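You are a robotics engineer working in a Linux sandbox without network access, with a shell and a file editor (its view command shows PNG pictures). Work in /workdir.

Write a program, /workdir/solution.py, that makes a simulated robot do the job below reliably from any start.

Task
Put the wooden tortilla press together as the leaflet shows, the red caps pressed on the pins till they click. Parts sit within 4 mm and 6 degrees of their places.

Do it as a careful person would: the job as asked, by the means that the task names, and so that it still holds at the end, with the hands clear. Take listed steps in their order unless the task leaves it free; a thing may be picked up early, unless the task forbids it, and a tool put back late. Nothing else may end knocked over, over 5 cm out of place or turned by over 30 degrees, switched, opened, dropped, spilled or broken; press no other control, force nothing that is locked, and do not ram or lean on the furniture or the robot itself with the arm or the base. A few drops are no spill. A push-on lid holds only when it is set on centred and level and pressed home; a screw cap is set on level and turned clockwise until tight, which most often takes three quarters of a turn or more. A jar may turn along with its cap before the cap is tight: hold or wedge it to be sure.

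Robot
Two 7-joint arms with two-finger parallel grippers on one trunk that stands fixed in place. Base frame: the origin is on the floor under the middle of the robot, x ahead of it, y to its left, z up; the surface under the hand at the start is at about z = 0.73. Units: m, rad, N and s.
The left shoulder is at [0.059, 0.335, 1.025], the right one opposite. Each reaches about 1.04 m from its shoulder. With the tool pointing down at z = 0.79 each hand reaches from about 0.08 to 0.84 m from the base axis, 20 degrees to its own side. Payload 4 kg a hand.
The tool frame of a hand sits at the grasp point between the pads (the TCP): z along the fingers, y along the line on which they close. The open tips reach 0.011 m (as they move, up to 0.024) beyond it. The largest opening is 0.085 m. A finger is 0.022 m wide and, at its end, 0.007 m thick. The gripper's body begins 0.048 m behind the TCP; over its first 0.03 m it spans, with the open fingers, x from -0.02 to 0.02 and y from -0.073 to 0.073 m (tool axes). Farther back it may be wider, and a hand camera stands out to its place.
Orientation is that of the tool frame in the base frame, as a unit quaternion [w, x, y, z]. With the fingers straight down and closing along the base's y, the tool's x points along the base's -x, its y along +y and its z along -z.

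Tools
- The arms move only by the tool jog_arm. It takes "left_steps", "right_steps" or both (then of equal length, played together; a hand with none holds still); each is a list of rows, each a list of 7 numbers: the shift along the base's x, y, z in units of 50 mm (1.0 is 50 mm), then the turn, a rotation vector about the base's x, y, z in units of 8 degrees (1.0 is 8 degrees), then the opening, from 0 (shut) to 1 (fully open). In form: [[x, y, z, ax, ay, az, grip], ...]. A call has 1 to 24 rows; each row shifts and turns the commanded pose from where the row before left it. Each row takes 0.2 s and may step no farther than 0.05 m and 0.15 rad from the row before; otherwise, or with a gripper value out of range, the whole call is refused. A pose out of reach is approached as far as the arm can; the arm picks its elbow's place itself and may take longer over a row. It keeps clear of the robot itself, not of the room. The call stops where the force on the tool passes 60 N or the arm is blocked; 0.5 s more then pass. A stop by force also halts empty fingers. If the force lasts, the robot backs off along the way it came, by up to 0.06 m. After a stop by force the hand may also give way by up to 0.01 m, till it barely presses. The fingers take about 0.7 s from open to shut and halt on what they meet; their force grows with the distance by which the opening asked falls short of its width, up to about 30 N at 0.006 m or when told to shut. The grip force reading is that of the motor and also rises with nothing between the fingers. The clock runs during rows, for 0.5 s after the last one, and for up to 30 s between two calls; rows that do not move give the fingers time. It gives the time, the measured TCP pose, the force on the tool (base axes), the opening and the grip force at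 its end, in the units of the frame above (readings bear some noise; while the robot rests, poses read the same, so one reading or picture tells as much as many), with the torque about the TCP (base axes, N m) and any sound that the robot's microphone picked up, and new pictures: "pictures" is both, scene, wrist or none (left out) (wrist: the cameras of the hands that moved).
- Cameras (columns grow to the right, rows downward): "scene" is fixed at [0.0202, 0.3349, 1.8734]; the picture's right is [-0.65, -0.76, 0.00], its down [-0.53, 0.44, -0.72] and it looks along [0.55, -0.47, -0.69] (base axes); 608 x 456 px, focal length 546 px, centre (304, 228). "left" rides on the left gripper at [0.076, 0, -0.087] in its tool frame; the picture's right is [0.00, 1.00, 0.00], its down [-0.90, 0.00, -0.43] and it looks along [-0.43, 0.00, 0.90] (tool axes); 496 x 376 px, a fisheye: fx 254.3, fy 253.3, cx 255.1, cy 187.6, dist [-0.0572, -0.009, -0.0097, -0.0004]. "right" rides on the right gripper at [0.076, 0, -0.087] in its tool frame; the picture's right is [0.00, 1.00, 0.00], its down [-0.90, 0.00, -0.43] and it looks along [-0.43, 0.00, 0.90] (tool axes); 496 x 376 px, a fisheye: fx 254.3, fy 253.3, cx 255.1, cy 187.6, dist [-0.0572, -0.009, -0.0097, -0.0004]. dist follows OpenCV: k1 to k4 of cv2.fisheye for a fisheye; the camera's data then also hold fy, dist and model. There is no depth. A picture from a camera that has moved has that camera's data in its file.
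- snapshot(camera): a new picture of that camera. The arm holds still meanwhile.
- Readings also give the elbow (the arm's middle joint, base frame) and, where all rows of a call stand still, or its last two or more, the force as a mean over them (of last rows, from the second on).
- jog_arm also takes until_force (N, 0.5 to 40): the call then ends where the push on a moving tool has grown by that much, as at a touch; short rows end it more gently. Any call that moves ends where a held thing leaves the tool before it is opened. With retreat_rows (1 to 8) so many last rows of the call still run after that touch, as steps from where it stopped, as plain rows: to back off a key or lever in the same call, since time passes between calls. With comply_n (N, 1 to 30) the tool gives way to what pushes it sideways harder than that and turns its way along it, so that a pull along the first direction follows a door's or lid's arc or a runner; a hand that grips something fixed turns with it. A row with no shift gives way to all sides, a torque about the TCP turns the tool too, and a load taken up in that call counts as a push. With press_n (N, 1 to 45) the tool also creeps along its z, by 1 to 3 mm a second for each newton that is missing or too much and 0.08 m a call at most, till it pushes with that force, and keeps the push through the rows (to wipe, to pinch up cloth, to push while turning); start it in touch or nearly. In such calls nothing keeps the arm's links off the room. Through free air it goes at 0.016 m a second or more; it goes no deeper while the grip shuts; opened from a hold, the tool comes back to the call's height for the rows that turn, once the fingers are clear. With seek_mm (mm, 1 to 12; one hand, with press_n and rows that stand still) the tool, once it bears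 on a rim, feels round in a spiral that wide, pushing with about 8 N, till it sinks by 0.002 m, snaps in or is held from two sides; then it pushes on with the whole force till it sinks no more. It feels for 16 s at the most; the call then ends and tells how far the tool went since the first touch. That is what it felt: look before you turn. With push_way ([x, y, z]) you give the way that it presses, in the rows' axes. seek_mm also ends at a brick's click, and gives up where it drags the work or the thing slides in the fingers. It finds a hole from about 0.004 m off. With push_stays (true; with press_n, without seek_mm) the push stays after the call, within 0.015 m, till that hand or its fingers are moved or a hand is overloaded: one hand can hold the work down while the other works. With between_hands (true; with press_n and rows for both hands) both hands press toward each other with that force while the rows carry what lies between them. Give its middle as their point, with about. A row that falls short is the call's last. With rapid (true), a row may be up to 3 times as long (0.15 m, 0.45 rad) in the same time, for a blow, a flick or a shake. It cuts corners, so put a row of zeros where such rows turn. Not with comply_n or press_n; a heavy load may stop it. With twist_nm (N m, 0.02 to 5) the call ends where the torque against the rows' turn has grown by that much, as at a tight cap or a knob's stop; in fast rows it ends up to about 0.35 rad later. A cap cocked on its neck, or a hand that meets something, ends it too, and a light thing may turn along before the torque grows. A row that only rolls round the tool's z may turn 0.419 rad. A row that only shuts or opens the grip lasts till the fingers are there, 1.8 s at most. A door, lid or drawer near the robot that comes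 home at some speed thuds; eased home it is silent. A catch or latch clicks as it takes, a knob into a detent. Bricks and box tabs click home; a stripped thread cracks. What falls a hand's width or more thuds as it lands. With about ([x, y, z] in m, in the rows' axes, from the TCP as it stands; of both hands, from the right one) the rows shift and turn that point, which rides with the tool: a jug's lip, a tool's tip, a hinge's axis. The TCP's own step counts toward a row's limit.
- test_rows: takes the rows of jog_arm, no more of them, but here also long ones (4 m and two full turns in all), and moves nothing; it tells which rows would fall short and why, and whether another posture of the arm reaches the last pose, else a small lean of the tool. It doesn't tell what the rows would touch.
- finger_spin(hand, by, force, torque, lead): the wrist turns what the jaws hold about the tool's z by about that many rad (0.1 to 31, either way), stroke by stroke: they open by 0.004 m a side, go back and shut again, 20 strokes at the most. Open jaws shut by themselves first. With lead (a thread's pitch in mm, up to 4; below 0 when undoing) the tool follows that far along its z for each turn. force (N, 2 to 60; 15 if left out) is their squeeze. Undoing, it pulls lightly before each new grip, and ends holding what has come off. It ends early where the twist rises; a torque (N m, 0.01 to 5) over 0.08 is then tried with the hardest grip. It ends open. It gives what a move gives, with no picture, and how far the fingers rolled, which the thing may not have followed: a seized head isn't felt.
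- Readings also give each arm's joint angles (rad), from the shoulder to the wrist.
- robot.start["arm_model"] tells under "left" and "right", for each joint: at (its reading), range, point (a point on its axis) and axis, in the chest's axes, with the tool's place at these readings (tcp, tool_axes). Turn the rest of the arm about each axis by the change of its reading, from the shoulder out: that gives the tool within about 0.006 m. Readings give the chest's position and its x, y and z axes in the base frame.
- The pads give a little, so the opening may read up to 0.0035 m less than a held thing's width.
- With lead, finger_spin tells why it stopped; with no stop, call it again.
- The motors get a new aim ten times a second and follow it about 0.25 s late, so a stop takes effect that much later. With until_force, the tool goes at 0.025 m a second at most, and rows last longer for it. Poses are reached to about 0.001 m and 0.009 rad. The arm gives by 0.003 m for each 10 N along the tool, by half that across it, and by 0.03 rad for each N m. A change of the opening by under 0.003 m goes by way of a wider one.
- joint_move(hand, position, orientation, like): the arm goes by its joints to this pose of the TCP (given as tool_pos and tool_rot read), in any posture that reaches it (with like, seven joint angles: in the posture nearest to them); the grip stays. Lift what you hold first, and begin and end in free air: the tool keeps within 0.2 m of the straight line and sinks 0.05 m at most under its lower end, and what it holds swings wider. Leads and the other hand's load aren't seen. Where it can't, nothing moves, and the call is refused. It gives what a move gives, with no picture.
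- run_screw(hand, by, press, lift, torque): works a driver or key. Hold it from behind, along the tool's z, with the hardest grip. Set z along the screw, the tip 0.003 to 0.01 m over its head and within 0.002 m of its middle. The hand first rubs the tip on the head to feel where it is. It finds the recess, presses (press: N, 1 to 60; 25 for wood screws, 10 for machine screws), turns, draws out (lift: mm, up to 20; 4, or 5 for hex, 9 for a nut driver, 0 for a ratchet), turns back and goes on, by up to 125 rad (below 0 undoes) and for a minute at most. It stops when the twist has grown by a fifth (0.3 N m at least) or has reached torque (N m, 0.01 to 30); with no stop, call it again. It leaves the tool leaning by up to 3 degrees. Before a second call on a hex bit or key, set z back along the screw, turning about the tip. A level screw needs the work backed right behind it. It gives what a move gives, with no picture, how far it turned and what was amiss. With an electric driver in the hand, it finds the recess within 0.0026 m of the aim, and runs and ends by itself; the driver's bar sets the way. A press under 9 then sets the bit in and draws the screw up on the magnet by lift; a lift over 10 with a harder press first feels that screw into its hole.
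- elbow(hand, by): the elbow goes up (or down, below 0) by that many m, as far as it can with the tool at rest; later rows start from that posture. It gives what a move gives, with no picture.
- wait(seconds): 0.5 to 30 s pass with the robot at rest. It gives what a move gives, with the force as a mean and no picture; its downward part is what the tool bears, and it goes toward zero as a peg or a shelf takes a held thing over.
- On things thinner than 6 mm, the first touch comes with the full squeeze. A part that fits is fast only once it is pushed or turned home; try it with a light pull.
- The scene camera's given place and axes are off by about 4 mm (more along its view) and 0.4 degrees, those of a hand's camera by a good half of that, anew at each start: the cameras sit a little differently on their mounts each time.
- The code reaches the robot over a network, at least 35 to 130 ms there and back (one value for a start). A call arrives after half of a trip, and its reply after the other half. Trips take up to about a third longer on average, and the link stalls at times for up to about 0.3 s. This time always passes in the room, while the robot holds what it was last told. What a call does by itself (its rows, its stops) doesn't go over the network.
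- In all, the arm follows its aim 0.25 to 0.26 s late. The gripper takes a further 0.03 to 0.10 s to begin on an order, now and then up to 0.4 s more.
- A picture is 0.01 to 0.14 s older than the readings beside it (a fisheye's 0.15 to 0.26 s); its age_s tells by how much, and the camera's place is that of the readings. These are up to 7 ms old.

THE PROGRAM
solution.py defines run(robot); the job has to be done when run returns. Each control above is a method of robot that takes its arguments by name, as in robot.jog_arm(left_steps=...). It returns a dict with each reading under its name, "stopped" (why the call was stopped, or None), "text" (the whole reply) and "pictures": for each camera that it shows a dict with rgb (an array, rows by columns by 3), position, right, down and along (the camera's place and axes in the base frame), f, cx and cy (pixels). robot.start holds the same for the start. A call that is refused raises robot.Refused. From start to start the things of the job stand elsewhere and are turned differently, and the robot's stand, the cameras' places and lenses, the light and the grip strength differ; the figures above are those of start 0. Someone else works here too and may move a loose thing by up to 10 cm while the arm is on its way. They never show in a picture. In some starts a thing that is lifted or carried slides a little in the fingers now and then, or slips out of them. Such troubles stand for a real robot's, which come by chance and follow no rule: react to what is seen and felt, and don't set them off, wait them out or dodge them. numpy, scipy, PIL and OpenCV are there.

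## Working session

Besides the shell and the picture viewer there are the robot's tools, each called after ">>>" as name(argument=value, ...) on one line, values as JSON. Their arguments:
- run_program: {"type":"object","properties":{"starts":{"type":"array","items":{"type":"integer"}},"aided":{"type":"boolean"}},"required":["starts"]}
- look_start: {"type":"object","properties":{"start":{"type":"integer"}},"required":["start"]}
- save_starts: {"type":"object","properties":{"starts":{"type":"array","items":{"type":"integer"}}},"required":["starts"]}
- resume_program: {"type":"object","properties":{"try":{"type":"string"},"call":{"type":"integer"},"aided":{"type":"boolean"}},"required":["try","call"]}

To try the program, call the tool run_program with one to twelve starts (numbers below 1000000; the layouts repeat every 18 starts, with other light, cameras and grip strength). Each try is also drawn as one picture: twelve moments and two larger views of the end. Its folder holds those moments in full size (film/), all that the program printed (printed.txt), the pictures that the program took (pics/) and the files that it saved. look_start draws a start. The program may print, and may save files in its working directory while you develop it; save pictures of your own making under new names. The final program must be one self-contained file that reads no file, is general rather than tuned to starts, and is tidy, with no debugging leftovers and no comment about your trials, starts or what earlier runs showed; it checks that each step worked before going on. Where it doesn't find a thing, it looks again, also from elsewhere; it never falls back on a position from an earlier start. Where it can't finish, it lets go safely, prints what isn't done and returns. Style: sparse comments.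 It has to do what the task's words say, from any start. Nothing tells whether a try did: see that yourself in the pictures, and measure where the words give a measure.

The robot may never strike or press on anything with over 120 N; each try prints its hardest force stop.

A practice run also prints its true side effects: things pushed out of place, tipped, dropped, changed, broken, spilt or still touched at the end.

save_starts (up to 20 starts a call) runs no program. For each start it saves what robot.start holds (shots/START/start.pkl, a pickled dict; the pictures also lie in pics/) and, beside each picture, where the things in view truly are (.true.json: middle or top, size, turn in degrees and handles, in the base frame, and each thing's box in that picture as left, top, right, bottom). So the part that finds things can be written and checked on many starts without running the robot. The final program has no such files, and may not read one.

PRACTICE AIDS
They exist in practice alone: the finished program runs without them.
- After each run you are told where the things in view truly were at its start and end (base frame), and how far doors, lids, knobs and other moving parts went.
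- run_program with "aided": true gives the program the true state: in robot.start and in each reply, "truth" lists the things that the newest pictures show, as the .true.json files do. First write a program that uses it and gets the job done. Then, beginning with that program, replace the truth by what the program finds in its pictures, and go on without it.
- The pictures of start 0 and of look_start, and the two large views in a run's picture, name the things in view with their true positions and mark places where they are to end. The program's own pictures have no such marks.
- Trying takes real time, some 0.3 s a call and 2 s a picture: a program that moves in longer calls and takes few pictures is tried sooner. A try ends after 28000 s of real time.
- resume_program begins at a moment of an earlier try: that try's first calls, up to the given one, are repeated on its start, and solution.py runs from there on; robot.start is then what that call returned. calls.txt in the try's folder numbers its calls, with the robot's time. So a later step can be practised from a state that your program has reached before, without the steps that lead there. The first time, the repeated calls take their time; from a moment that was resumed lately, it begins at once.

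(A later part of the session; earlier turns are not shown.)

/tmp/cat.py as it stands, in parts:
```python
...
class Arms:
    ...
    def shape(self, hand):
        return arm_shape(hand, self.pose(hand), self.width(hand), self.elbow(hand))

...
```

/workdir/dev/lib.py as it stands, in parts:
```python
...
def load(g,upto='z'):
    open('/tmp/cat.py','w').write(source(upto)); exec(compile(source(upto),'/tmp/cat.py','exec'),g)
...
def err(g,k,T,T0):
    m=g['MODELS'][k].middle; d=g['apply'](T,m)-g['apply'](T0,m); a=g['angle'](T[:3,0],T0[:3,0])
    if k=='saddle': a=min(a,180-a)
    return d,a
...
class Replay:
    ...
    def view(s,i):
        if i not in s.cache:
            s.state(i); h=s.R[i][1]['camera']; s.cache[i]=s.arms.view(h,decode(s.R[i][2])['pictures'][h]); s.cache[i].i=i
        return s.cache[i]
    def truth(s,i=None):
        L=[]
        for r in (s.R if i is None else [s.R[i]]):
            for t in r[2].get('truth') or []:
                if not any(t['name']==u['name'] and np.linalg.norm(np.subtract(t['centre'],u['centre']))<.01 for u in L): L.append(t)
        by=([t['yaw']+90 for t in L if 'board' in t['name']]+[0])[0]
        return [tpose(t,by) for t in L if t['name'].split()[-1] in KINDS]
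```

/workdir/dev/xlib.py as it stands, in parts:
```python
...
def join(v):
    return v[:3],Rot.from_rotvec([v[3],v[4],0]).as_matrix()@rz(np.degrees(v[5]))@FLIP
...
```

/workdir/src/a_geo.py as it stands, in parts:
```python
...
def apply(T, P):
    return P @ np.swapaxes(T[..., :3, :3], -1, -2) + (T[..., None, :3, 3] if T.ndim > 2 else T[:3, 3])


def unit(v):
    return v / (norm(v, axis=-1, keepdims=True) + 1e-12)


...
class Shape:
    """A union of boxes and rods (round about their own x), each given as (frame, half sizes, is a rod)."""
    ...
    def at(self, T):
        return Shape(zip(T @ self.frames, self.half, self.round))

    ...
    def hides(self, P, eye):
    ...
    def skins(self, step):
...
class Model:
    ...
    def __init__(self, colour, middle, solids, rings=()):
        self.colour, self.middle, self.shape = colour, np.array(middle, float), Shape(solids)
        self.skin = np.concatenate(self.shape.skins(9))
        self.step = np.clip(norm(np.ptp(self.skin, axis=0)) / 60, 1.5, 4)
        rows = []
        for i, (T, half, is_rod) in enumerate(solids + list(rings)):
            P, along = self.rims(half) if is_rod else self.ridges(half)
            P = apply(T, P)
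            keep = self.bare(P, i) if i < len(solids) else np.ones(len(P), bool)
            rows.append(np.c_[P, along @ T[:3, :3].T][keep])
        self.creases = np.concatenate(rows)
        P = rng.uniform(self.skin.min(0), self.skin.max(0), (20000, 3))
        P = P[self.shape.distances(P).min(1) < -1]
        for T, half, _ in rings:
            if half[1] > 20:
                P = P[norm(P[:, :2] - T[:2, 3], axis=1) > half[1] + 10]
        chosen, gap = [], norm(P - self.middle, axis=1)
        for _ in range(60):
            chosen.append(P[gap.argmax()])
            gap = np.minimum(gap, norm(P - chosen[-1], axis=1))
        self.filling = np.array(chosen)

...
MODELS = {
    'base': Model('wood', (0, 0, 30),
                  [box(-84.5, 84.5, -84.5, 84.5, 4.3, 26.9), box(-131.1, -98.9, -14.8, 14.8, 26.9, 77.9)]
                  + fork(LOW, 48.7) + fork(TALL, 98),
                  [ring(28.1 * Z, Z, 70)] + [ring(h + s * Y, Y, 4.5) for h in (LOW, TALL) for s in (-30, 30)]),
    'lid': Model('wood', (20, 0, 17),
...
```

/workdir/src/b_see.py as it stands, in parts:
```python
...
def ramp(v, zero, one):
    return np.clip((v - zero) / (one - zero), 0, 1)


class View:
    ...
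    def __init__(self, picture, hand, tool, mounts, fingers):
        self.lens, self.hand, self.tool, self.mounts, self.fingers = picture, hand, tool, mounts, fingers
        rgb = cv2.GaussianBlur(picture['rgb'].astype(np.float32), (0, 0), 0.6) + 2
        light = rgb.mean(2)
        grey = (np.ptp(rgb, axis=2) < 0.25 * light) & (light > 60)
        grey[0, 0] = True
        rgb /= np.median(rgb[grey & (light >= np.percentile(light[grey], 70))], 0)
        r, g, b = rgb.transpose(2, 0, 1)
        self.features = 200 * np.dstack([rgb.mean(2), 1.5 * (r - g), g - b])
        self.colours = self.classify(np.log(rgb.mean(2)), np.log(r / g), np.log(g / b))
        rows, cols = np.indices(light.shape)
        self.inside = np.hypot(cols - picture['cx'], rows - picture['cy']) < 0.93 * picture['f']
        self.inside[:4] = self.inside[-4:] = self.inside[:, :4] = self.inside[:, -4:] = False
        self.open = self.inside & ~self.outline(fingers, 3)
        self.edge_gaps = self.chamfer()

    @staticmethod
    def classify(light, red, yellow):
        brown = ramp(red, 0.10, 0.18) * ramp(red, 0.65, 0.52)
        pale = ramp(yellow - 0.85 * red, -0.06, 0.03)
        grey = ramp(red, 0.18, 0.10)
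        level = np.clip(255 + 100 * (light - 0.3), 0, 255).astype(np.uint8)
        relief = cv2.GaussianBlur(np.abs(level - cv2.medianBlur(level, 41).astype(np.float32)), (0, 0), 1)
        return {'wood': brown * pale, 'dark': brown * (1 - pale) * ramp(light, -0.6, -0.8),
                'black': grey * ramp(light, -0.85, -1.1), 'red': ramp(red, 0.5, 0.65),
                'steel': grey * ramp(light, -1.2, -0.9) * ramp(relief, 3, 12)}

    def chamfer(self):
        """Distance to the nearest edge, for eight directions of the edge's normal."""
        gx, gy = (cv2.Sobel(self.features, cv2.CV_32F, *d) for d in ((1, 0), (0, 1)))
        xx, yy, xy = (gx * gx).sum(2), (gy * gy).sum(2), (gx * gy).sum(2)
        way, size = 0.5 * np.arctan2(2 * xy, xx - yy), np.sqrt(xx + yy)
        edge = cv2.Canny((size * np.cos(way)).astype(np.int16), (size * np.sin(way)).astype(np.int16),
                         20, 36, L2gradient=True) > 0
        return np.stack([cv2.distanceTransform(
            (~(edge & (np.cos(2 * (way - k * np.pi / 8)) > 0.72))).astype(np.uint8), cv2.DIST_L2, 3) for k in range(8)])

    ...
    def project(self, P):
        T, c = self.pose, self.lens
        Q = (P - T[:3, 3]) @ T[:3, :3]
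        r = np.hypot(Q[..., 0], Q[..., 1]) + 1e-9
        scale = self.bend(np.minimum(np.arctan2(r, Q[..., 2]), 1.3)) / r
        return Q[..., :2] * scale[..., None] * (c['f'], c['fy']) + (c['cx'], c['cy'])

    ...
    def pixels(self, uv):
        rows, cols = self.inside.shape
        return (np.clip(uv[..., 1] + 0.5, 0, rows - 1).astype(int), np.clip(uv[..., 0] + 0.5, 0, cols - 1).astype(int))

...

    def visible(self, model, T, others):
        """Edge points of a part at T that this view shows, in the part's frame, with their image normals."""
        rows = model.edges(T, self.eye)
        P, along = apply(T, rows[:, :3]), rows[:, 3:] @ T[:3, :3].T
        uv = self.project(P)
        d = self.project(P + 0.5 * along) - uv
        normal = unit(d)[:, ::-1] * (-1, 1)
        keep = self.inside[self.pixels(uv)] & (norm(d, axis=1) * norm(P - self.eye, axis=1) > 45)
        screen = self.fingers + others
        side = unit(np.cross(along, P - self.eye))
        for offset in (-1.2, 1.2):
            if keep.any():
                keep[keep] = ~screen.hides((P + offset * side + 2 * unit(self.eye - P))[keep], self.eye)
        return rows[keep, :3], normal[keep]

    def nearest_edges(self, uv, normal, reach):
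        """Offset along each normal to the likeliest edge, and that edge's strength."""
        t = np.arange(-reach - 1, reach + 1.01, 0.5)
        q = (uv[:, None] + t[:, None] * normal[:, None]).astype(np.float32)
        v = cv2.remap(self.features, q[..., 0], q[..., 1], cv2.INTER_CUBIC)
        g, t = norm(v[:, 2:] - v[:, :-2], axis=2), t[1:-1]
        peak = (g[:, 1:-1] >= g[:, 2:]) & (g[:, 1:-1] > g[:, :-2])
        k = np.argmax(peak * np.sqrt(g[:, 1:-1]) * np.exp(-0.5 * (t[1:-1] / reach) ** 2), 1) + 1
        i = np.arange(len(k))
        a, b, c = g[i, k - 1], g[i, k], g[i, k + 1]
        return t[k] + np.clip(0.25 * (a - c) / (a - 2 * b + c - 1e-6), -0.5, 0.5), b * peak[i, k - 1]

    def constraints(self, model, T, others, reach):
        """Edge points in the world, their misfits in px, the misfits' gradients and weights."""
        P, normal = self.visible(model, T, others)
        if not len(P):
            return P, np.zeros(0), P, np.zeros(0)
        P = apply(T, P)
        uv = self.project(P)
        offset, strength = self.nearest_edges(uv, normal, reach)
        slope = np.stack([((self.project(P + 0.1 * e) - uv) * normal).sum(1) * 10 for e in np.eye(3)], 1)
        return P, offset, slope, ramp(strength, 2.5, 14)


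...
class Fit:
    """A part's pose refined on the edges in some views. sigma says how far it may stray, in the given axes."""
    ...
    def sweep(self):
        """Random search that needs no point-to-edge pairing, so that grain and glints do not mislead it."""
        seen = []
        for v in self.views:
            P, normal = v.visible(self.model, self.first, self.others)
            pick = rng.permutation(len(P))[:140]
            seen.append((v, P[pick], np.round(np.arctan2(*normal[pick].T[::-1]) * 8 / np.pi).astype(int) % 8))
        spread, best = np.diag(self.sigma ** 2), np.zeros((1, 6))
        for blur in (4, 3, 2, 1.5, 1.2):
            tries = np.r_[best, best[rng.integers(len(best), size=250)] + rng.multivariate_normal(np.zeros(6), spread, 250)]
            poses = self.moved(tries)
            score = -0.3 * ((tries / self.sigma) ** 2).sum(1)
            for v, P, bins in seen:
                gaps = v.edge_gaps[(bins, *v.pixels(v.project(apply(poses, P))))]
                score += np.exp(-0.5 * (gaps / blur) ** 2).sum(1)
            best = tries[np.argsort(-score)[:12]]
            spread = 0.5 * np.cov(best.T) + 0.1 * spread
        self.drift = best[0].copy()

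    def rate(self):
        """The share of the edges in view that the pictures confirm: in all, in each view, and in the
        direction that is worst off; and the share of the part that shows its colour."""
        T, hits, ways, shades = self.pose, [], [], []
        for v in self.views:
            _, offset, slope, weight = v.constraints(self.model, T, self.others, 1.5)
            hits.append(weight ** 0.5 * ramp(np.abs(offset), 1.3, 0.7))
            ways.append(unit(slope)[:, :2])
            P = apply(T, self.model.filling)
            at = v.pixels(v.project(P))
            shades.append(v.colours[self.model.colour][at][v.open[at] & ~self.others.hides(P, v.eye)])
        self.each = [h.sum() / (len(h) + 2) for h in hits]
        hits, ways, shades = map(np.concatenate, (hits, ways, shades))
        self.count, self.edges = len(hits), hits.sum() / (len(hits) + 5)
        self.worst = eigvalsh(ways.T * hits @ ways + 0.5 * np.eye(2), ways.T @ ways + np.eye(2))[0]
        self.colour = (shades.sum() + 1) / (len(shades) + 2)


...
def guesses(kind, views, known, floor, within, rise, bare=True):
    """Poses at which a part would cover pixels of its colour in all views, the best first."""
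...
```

View /workdir/pics/m0.png

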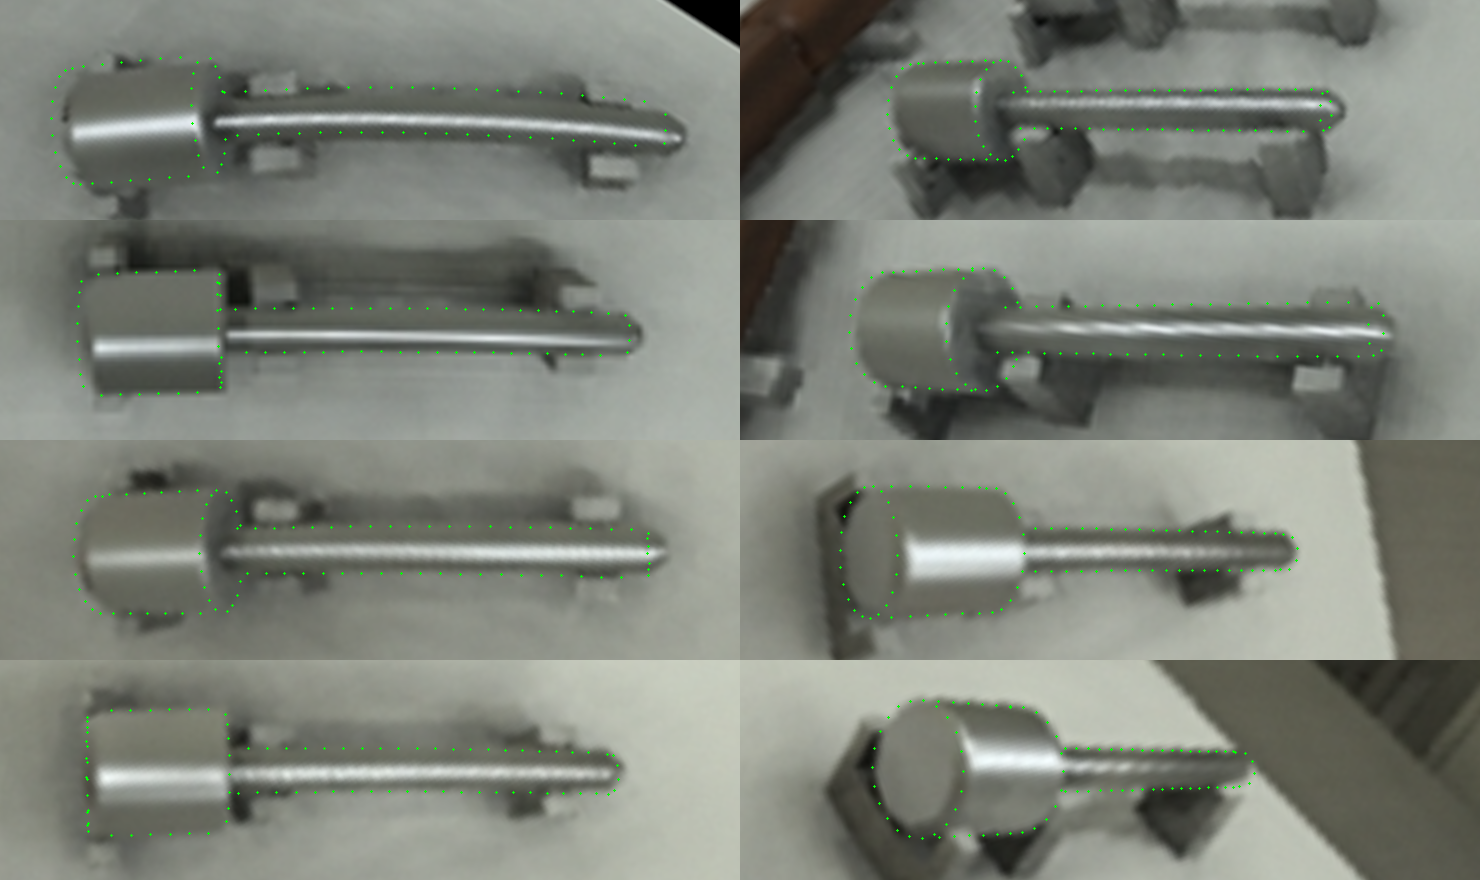

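```bash
cd /workdir; python - <<'E'
p='src/b_see.py'; s=open(p).read()
s=s.replace("""        self.features = 200 * np.dstack([rgb.mean(2), 1.5 * (r - g), g - b])
""","""        self.features = {'plain': 200 * np.dstack([rgb.mean(2), 1.5 * (r - g), g - b])}
        self.features['matt'] = matt = self.features['plain'].copy()
        matt[..., 0] = cv2.morphologyEx(matt[..., 0], cv2.MORPH_OPEN, cv2.getStructuringElement(cv2.MORPH_ELLIPSE, (KS, KS)))
""")
s=s.replace("""        self.edge_gaps = self.chamfer()
""","""        self.edge_gaps = {finish: self.chamfer(f) for finish, f in self.features.items()}
""")
s=s.replace("""    def chamfer(self):""","""    @staticmethod
    def chamfer(features):""").replace("cv2.Sobel(self.features,","cv2.Sobel(features,")
s=s.replace("def nearest_edges(self, uv, normal, reach):","@staticmethod\n    def nearest_edges(features, uv, normal, reach):").replace("cv2.remap(self.features,","cv2.remap(features,")
s=s.replace("self.nearest_edges(uv, normal, reach)","self.nearest_edges(self.features[model.finish], uv, normal, reach)")
s=s.replace("v.edge_gaps[(bins,","v.edge_gaps[self.model.finish][(bins,")
s=s.replace("""    def visible(self, model""","""    def glints(self, T, others):
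        \"\"\"For the places in view along a pin's shaft, whether a bright line runs between darker flanks.\"\"\"
        P = apply(T, np.outer(np.arange(6, 70, 4), X))
        P = P[self.open[self.pixels(self.project(P))] & ~others.hides(P, self.eye)]
        across = unit(np.cross(T[:3, 0], P - self.eye))
        cut = self.features['plain'][self.pixels(self.project(P + np.multiply.outer(np.linspace(-3.6, 3.6, 15), across)))][..., 0]
        flanks = np.maximum(np.minimum.accumulate(cut), np.minimum.accumulate(cut[::-1])[::-1])
        return ramp((cut / flanks).max(0), 1.05, 1.25)

    def visible(self, model""")
s=s.replace("""            shades.append(v.colours[self.model.colour][at][v.open[at] & ~self.others.hides(P, v.eye)])
""","""            shades.append(v.glints(T, self.others) if self.model.colour == 'steel' else
                          v.colours[self.model.colour][at][v.open[at] & ~self.others.hides(P, v.eye)])
""")
open(p,'w').write(s)
p='src/a_geo.py'; s=open(p).read()
s=s.replace("""        self.skin = np.concatenate(self.shape.skins(9))
""","""        self.finish = 'matt' if colour == 'steel' else 'plain'
        self.skin = np.concatenate(self.shape.skins(9))
""")
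open(p,'w').write(s)
E
cat > dev/t3.py <<'E'
exec(open('/workdir/dev/lib.py').read()); KS=int(sys.argv[1]); load(globals(),'d')
for run,pairs in(('011_start1',[(49,51),(53,56),(59,63),(67,71),(73,78),(80,83),(85,88),(90,94),(96,99),(102,105)]),('011_start11',None)):
    R=Replay(globals(),run); tr=R.truth()
    pairs=pairs or list(zip(R.snaps[16::2],R.snaps[17::2]))
    known=[(MODELS[k],T) for k,T in tr if k!='pin']; others=sum((m.shape.at(T) for m,T in known),Shape())
    for pr in pairs:
        vs=[R.view(i) for i in pr]
        G=guesses('pin',vs,known,742,lambda P:(P[:,0]>280)&(P[:,0]<920)&(abs(P[:,1])<600),60)
        out=[]
        for T in G:
            f=Fit(MODELS['pin'],T,vs,others,(3,3,3,3,3,5))
            if f.count<20: continue
            d=min(norm(err(globals(),'pin',f.pose,U)[0])+err(globals(),'pin',f.pose,U)[1]/3 for k,U in tr if k=='pin')
            low=apply(f.pose,MODELS['pin'].skin)[:,2].min()-742
            if f.edges>.4: out.append((f.edges+.4*f.colour,f"{'T%.1f'%d if d<4 else 'n' if d<30 else 'F'} e{f.edges:.2f} w{f.worst:.2f} c{f.colour:.2f} l{low:.0f}"))
        print(pr,' | '.join(o[1] for o in sorted(out)[::-1][:5]))
E
python dev/t3.py 5 > /tmp/a & python dev/t3.py 7 > /tmp/b; wait; cat /tmp/a; echo; cat /tmp/b
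```

```text
(49, 51) F e0.61 w0.45 c0.50 l-14 | F e0.58 w0.26 c0.50 l12 | F e0.46 w0.31 c0.50 l-7 | n e0.49 w0.47 c0.40 l13 | n e0.47 w0.34 c0.44 l15
(53, 56) n e0.59 w0.51 c0.79 l16 | n e0.56 w0.51 c0.60 l4 | n e0.47 w0.34 c0.79 l-5 | n e0.48 w0.34 c0.66 l-6 | F e0.49 w0.40 c0.32 l12
(59, 63) F e0.58 w0.56 c0.47 l58 | F e0.60 w0.55 c0.38 l31 | F e0.55 w0.40 c0.47 l62 | F e0.50 w0.41 c0.55 l58 | F e0.55 w0.44 c0.42 l61
(67, 71) F e0.55 w0.52 c0.74 l22 | F e0.56 w0.55 c0.46 l35 | F e0.52 w0.49 c0.46 l46 | F e0.47 w0.23 c0.33 l-6 | F e0.44 w0.42 c0.26 l2
(73, 78) F e0.44 w0.31 c0.04 l-14 | F e0.44 w0.36 c0.06 l-14
(80, 83) F e0.43 w0.15 c0.07 l-11 | F e0.42 w0.32 c0.03 l26
(85, 88) F e0.42 w0.19 c0.34 l-18
(90, 94) F e0.56 w0.45 c0.26 l61 | F e0.48 w0.33 c0.26 l68 | F e0.53 w0.23 c0.03 l30 | F e0.43 w0.35 c0.17 l53 | F e0.46 w0.38 c0.07 l51
(96, 99) T3.1 e0.73 w0.53 c0.93 l11 | T2.3 e0.75 w0.63 c0.71 l10 | T2.1 e0.74 w0.62 c0.72 l10 | n e0.57 w0.47 c0.86 l17 | n e0.62 w0.61 c0.55 l-10
(102, 105) T1.2 e0.79 w0.77 c0.97 l9 | T1.3 e0.78 w0.76 c0.97 l9 | T1.3 e0.76 w0.68 c0.97 l9 | F e0.62 w0.38 c0.12 l-12 | F e0.49 w0.36 c0.44 l-11
(43, 45) T1.6 e0.74 w0.65 c0.71 l10 | T1.5 e0.74 w0.62 c0.69 l10 | n e0.53 w0.46 c0.59 l-5 | n e0.50 w0.39 c0.59 l-7 | F e0.47 w0.36 c0.56 l-6
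(47, 50) 
(52, 55) T1.3 e0.75 w0.71 c0.97 l9 | T1.4 e0.73 w0.65 c0.97 l8 | T3.5 e0.66 w0.54 c0.97 l8 | n e0.63 w0.45 c0.97 l5 | n e0.57 w0.51 c0.56 l-17
(57, 60) F e0.55 w0.45 c0.16 l59 | F e0.43 w0.34 c0.16 l45
(62, 65) F e0.41 w0.14 c0.05 l-18
(67, 72) 
(75, 79) 
(82, 84) T2.1 e0.74 w0.64 c0.81 l10 | n e0.67 w0.59 c0.69 l-1 | n e0.58 w0.46 c0.59 l-3 | n e0.57 w0.39 c0.55 l10 | F e0.52 w0.47 c0.54 l3
(86, 89) T1.2 e0.77 w0.63 c0.97 l10 | n e0.59 w0.38 c0.97 l12 | T3.9 e0.69 w0.60 c0.62 l10 | F e0.53 w0.36 c0.62 l0 | F e0.41 w0.34 c0.74 l8
(91, 93) T0.8 e0.65 w0.52 c0.92 l10 | n e0.42 w0.39 c0.63 l13 | F e0.43 w0.34 c0.50 l-35 | F e0.44 w0.35 c0.37 l-6 | n e0.56 w0.53 c0.07 l-8

(49, 51) F e0.62 w0.48 c0.50 l-14 | F e0.61 w0.32 c0.50 l12 | F e0.48 w0.38 c0.50 l-7 | n e0.48 w0.41 c0.40 l14 | n e0.42 w0.41 c0.35 l16
(53, 56) n e0.54 w0.51 c0.86 l-2 | n e0.57 w0.55 c0.72 l16 | F e0.51 w0.35 c0.79 l-1 | n e0.54 w0.47 c0.71 l4 | n e0.48 w0.46 c0.23 l17
(59, 63) F e0.50 w0.41 c0.61 l57 | F e0.59 w0.55 c0.37 l31 | F e0.48 w0.29 c0.63 l62 | F e0.51 w0.50 c0.40 l60 | F e0.54 w0.55 c0.34 l51
(67, 71) F e0.55 w0.52 c0.75 l18 | F e0.54 w0.51 c0.70 l26 | F e0.47 w0.43 c0.62 l49 | F e0.44 w0.25 c0.31 l-4 | F e0.44 w0.44 c0.29 l-0
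(73, 78) F e0.43 w0.27 c0.04 l-14
(80, 83) F e0.44 w0.15 c0.09 l-12
(85, 88) F e0.42 w0.21 c0.31 l-21 | F e0.45 w0.43 c0.15 l51
(90, 94) F e0.58 w0.43 c0.26 l60 | F e0.58 w0.28 c0.04 l43 | F e0.54 w0.24 c0.03 l31 | F e0.49 w0.36 c0.09 l68 | F e0.50 w0.40 c0.04 l45
(96, 99) T3.2 e0.68 w0.50 c0.92 l12 | T2.4 e0.71 w0.61 c0.72 l10 | T2.6 e0.71 w0.61 c0.72 l11 | n e0.55 w0.43 c0.75 l16 | n e0.59 w0.54 c0.55 l-9
(102, 105) T1.4 e0.76 w0.69 c0.97 l9 | T1.2 e0.74 w0.74 c0.97 l9 | n e0.55 w0.33 c0.97 l8 | F e0.66 w0.41 c0.06 l-13 | F e0.58 w0.38 c0.13 l-15
(43, 45) T1.9 e0.73 w0.67 c0.71 l10 | T1.7 e0.72 w0.63 c0.69 l9 | T1.7 e0.71 w0.61 c0.69 l9 | F e0.47 w0.34 c0.64 l-6 | F e0.45 w0.37 c0.50 l-17
(47, 50) 
(52, 55) T1.3 e0.74 w0.72 c0.97 l9 | T1.5 e0.73 w0.67 c0.97 l8 | T1.8 e0.69 w0.59 c0.95 l9 | T3.9 e0.66 w0.59 c0.96 l7 | n e0.59 w0.51 c0.55 l-16
(57, 60) F e0.45 w0.37 c0.16 l45
(62, 65) F e0.47 w0.13 c0.15 l47
(67, 72) 
(75, 79) 
(82, 84) T1.8 e0.68 w0.62 c0.80 l10 | n e0.68 w0.58 c0.80 l5 | n e0.54 w0.39 c0.54 l10 | F e0.50 w0.40 c0.53 l-20 | F e0.57 w0.52 c0.19 l6
(86, 89) T1.3 e0.77 w0.62 c0.97 l10 | T2.7 e0.64 w0.56 c0.74 l10 | n e0.55 w0.43 c0.76 l10 | F e0.48 w0.32 c0.65 l3 | F e0.42 w0.27 c0.43 l-4
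(91, 93) T4.0 e0.61 w0.54 c0.65 l9 | n e0.45 w0.41 c0.66 l13 | F e0.41 w0.34 c0.39 l-5 | n e0.41 w0.42 c0.14 l-10
```

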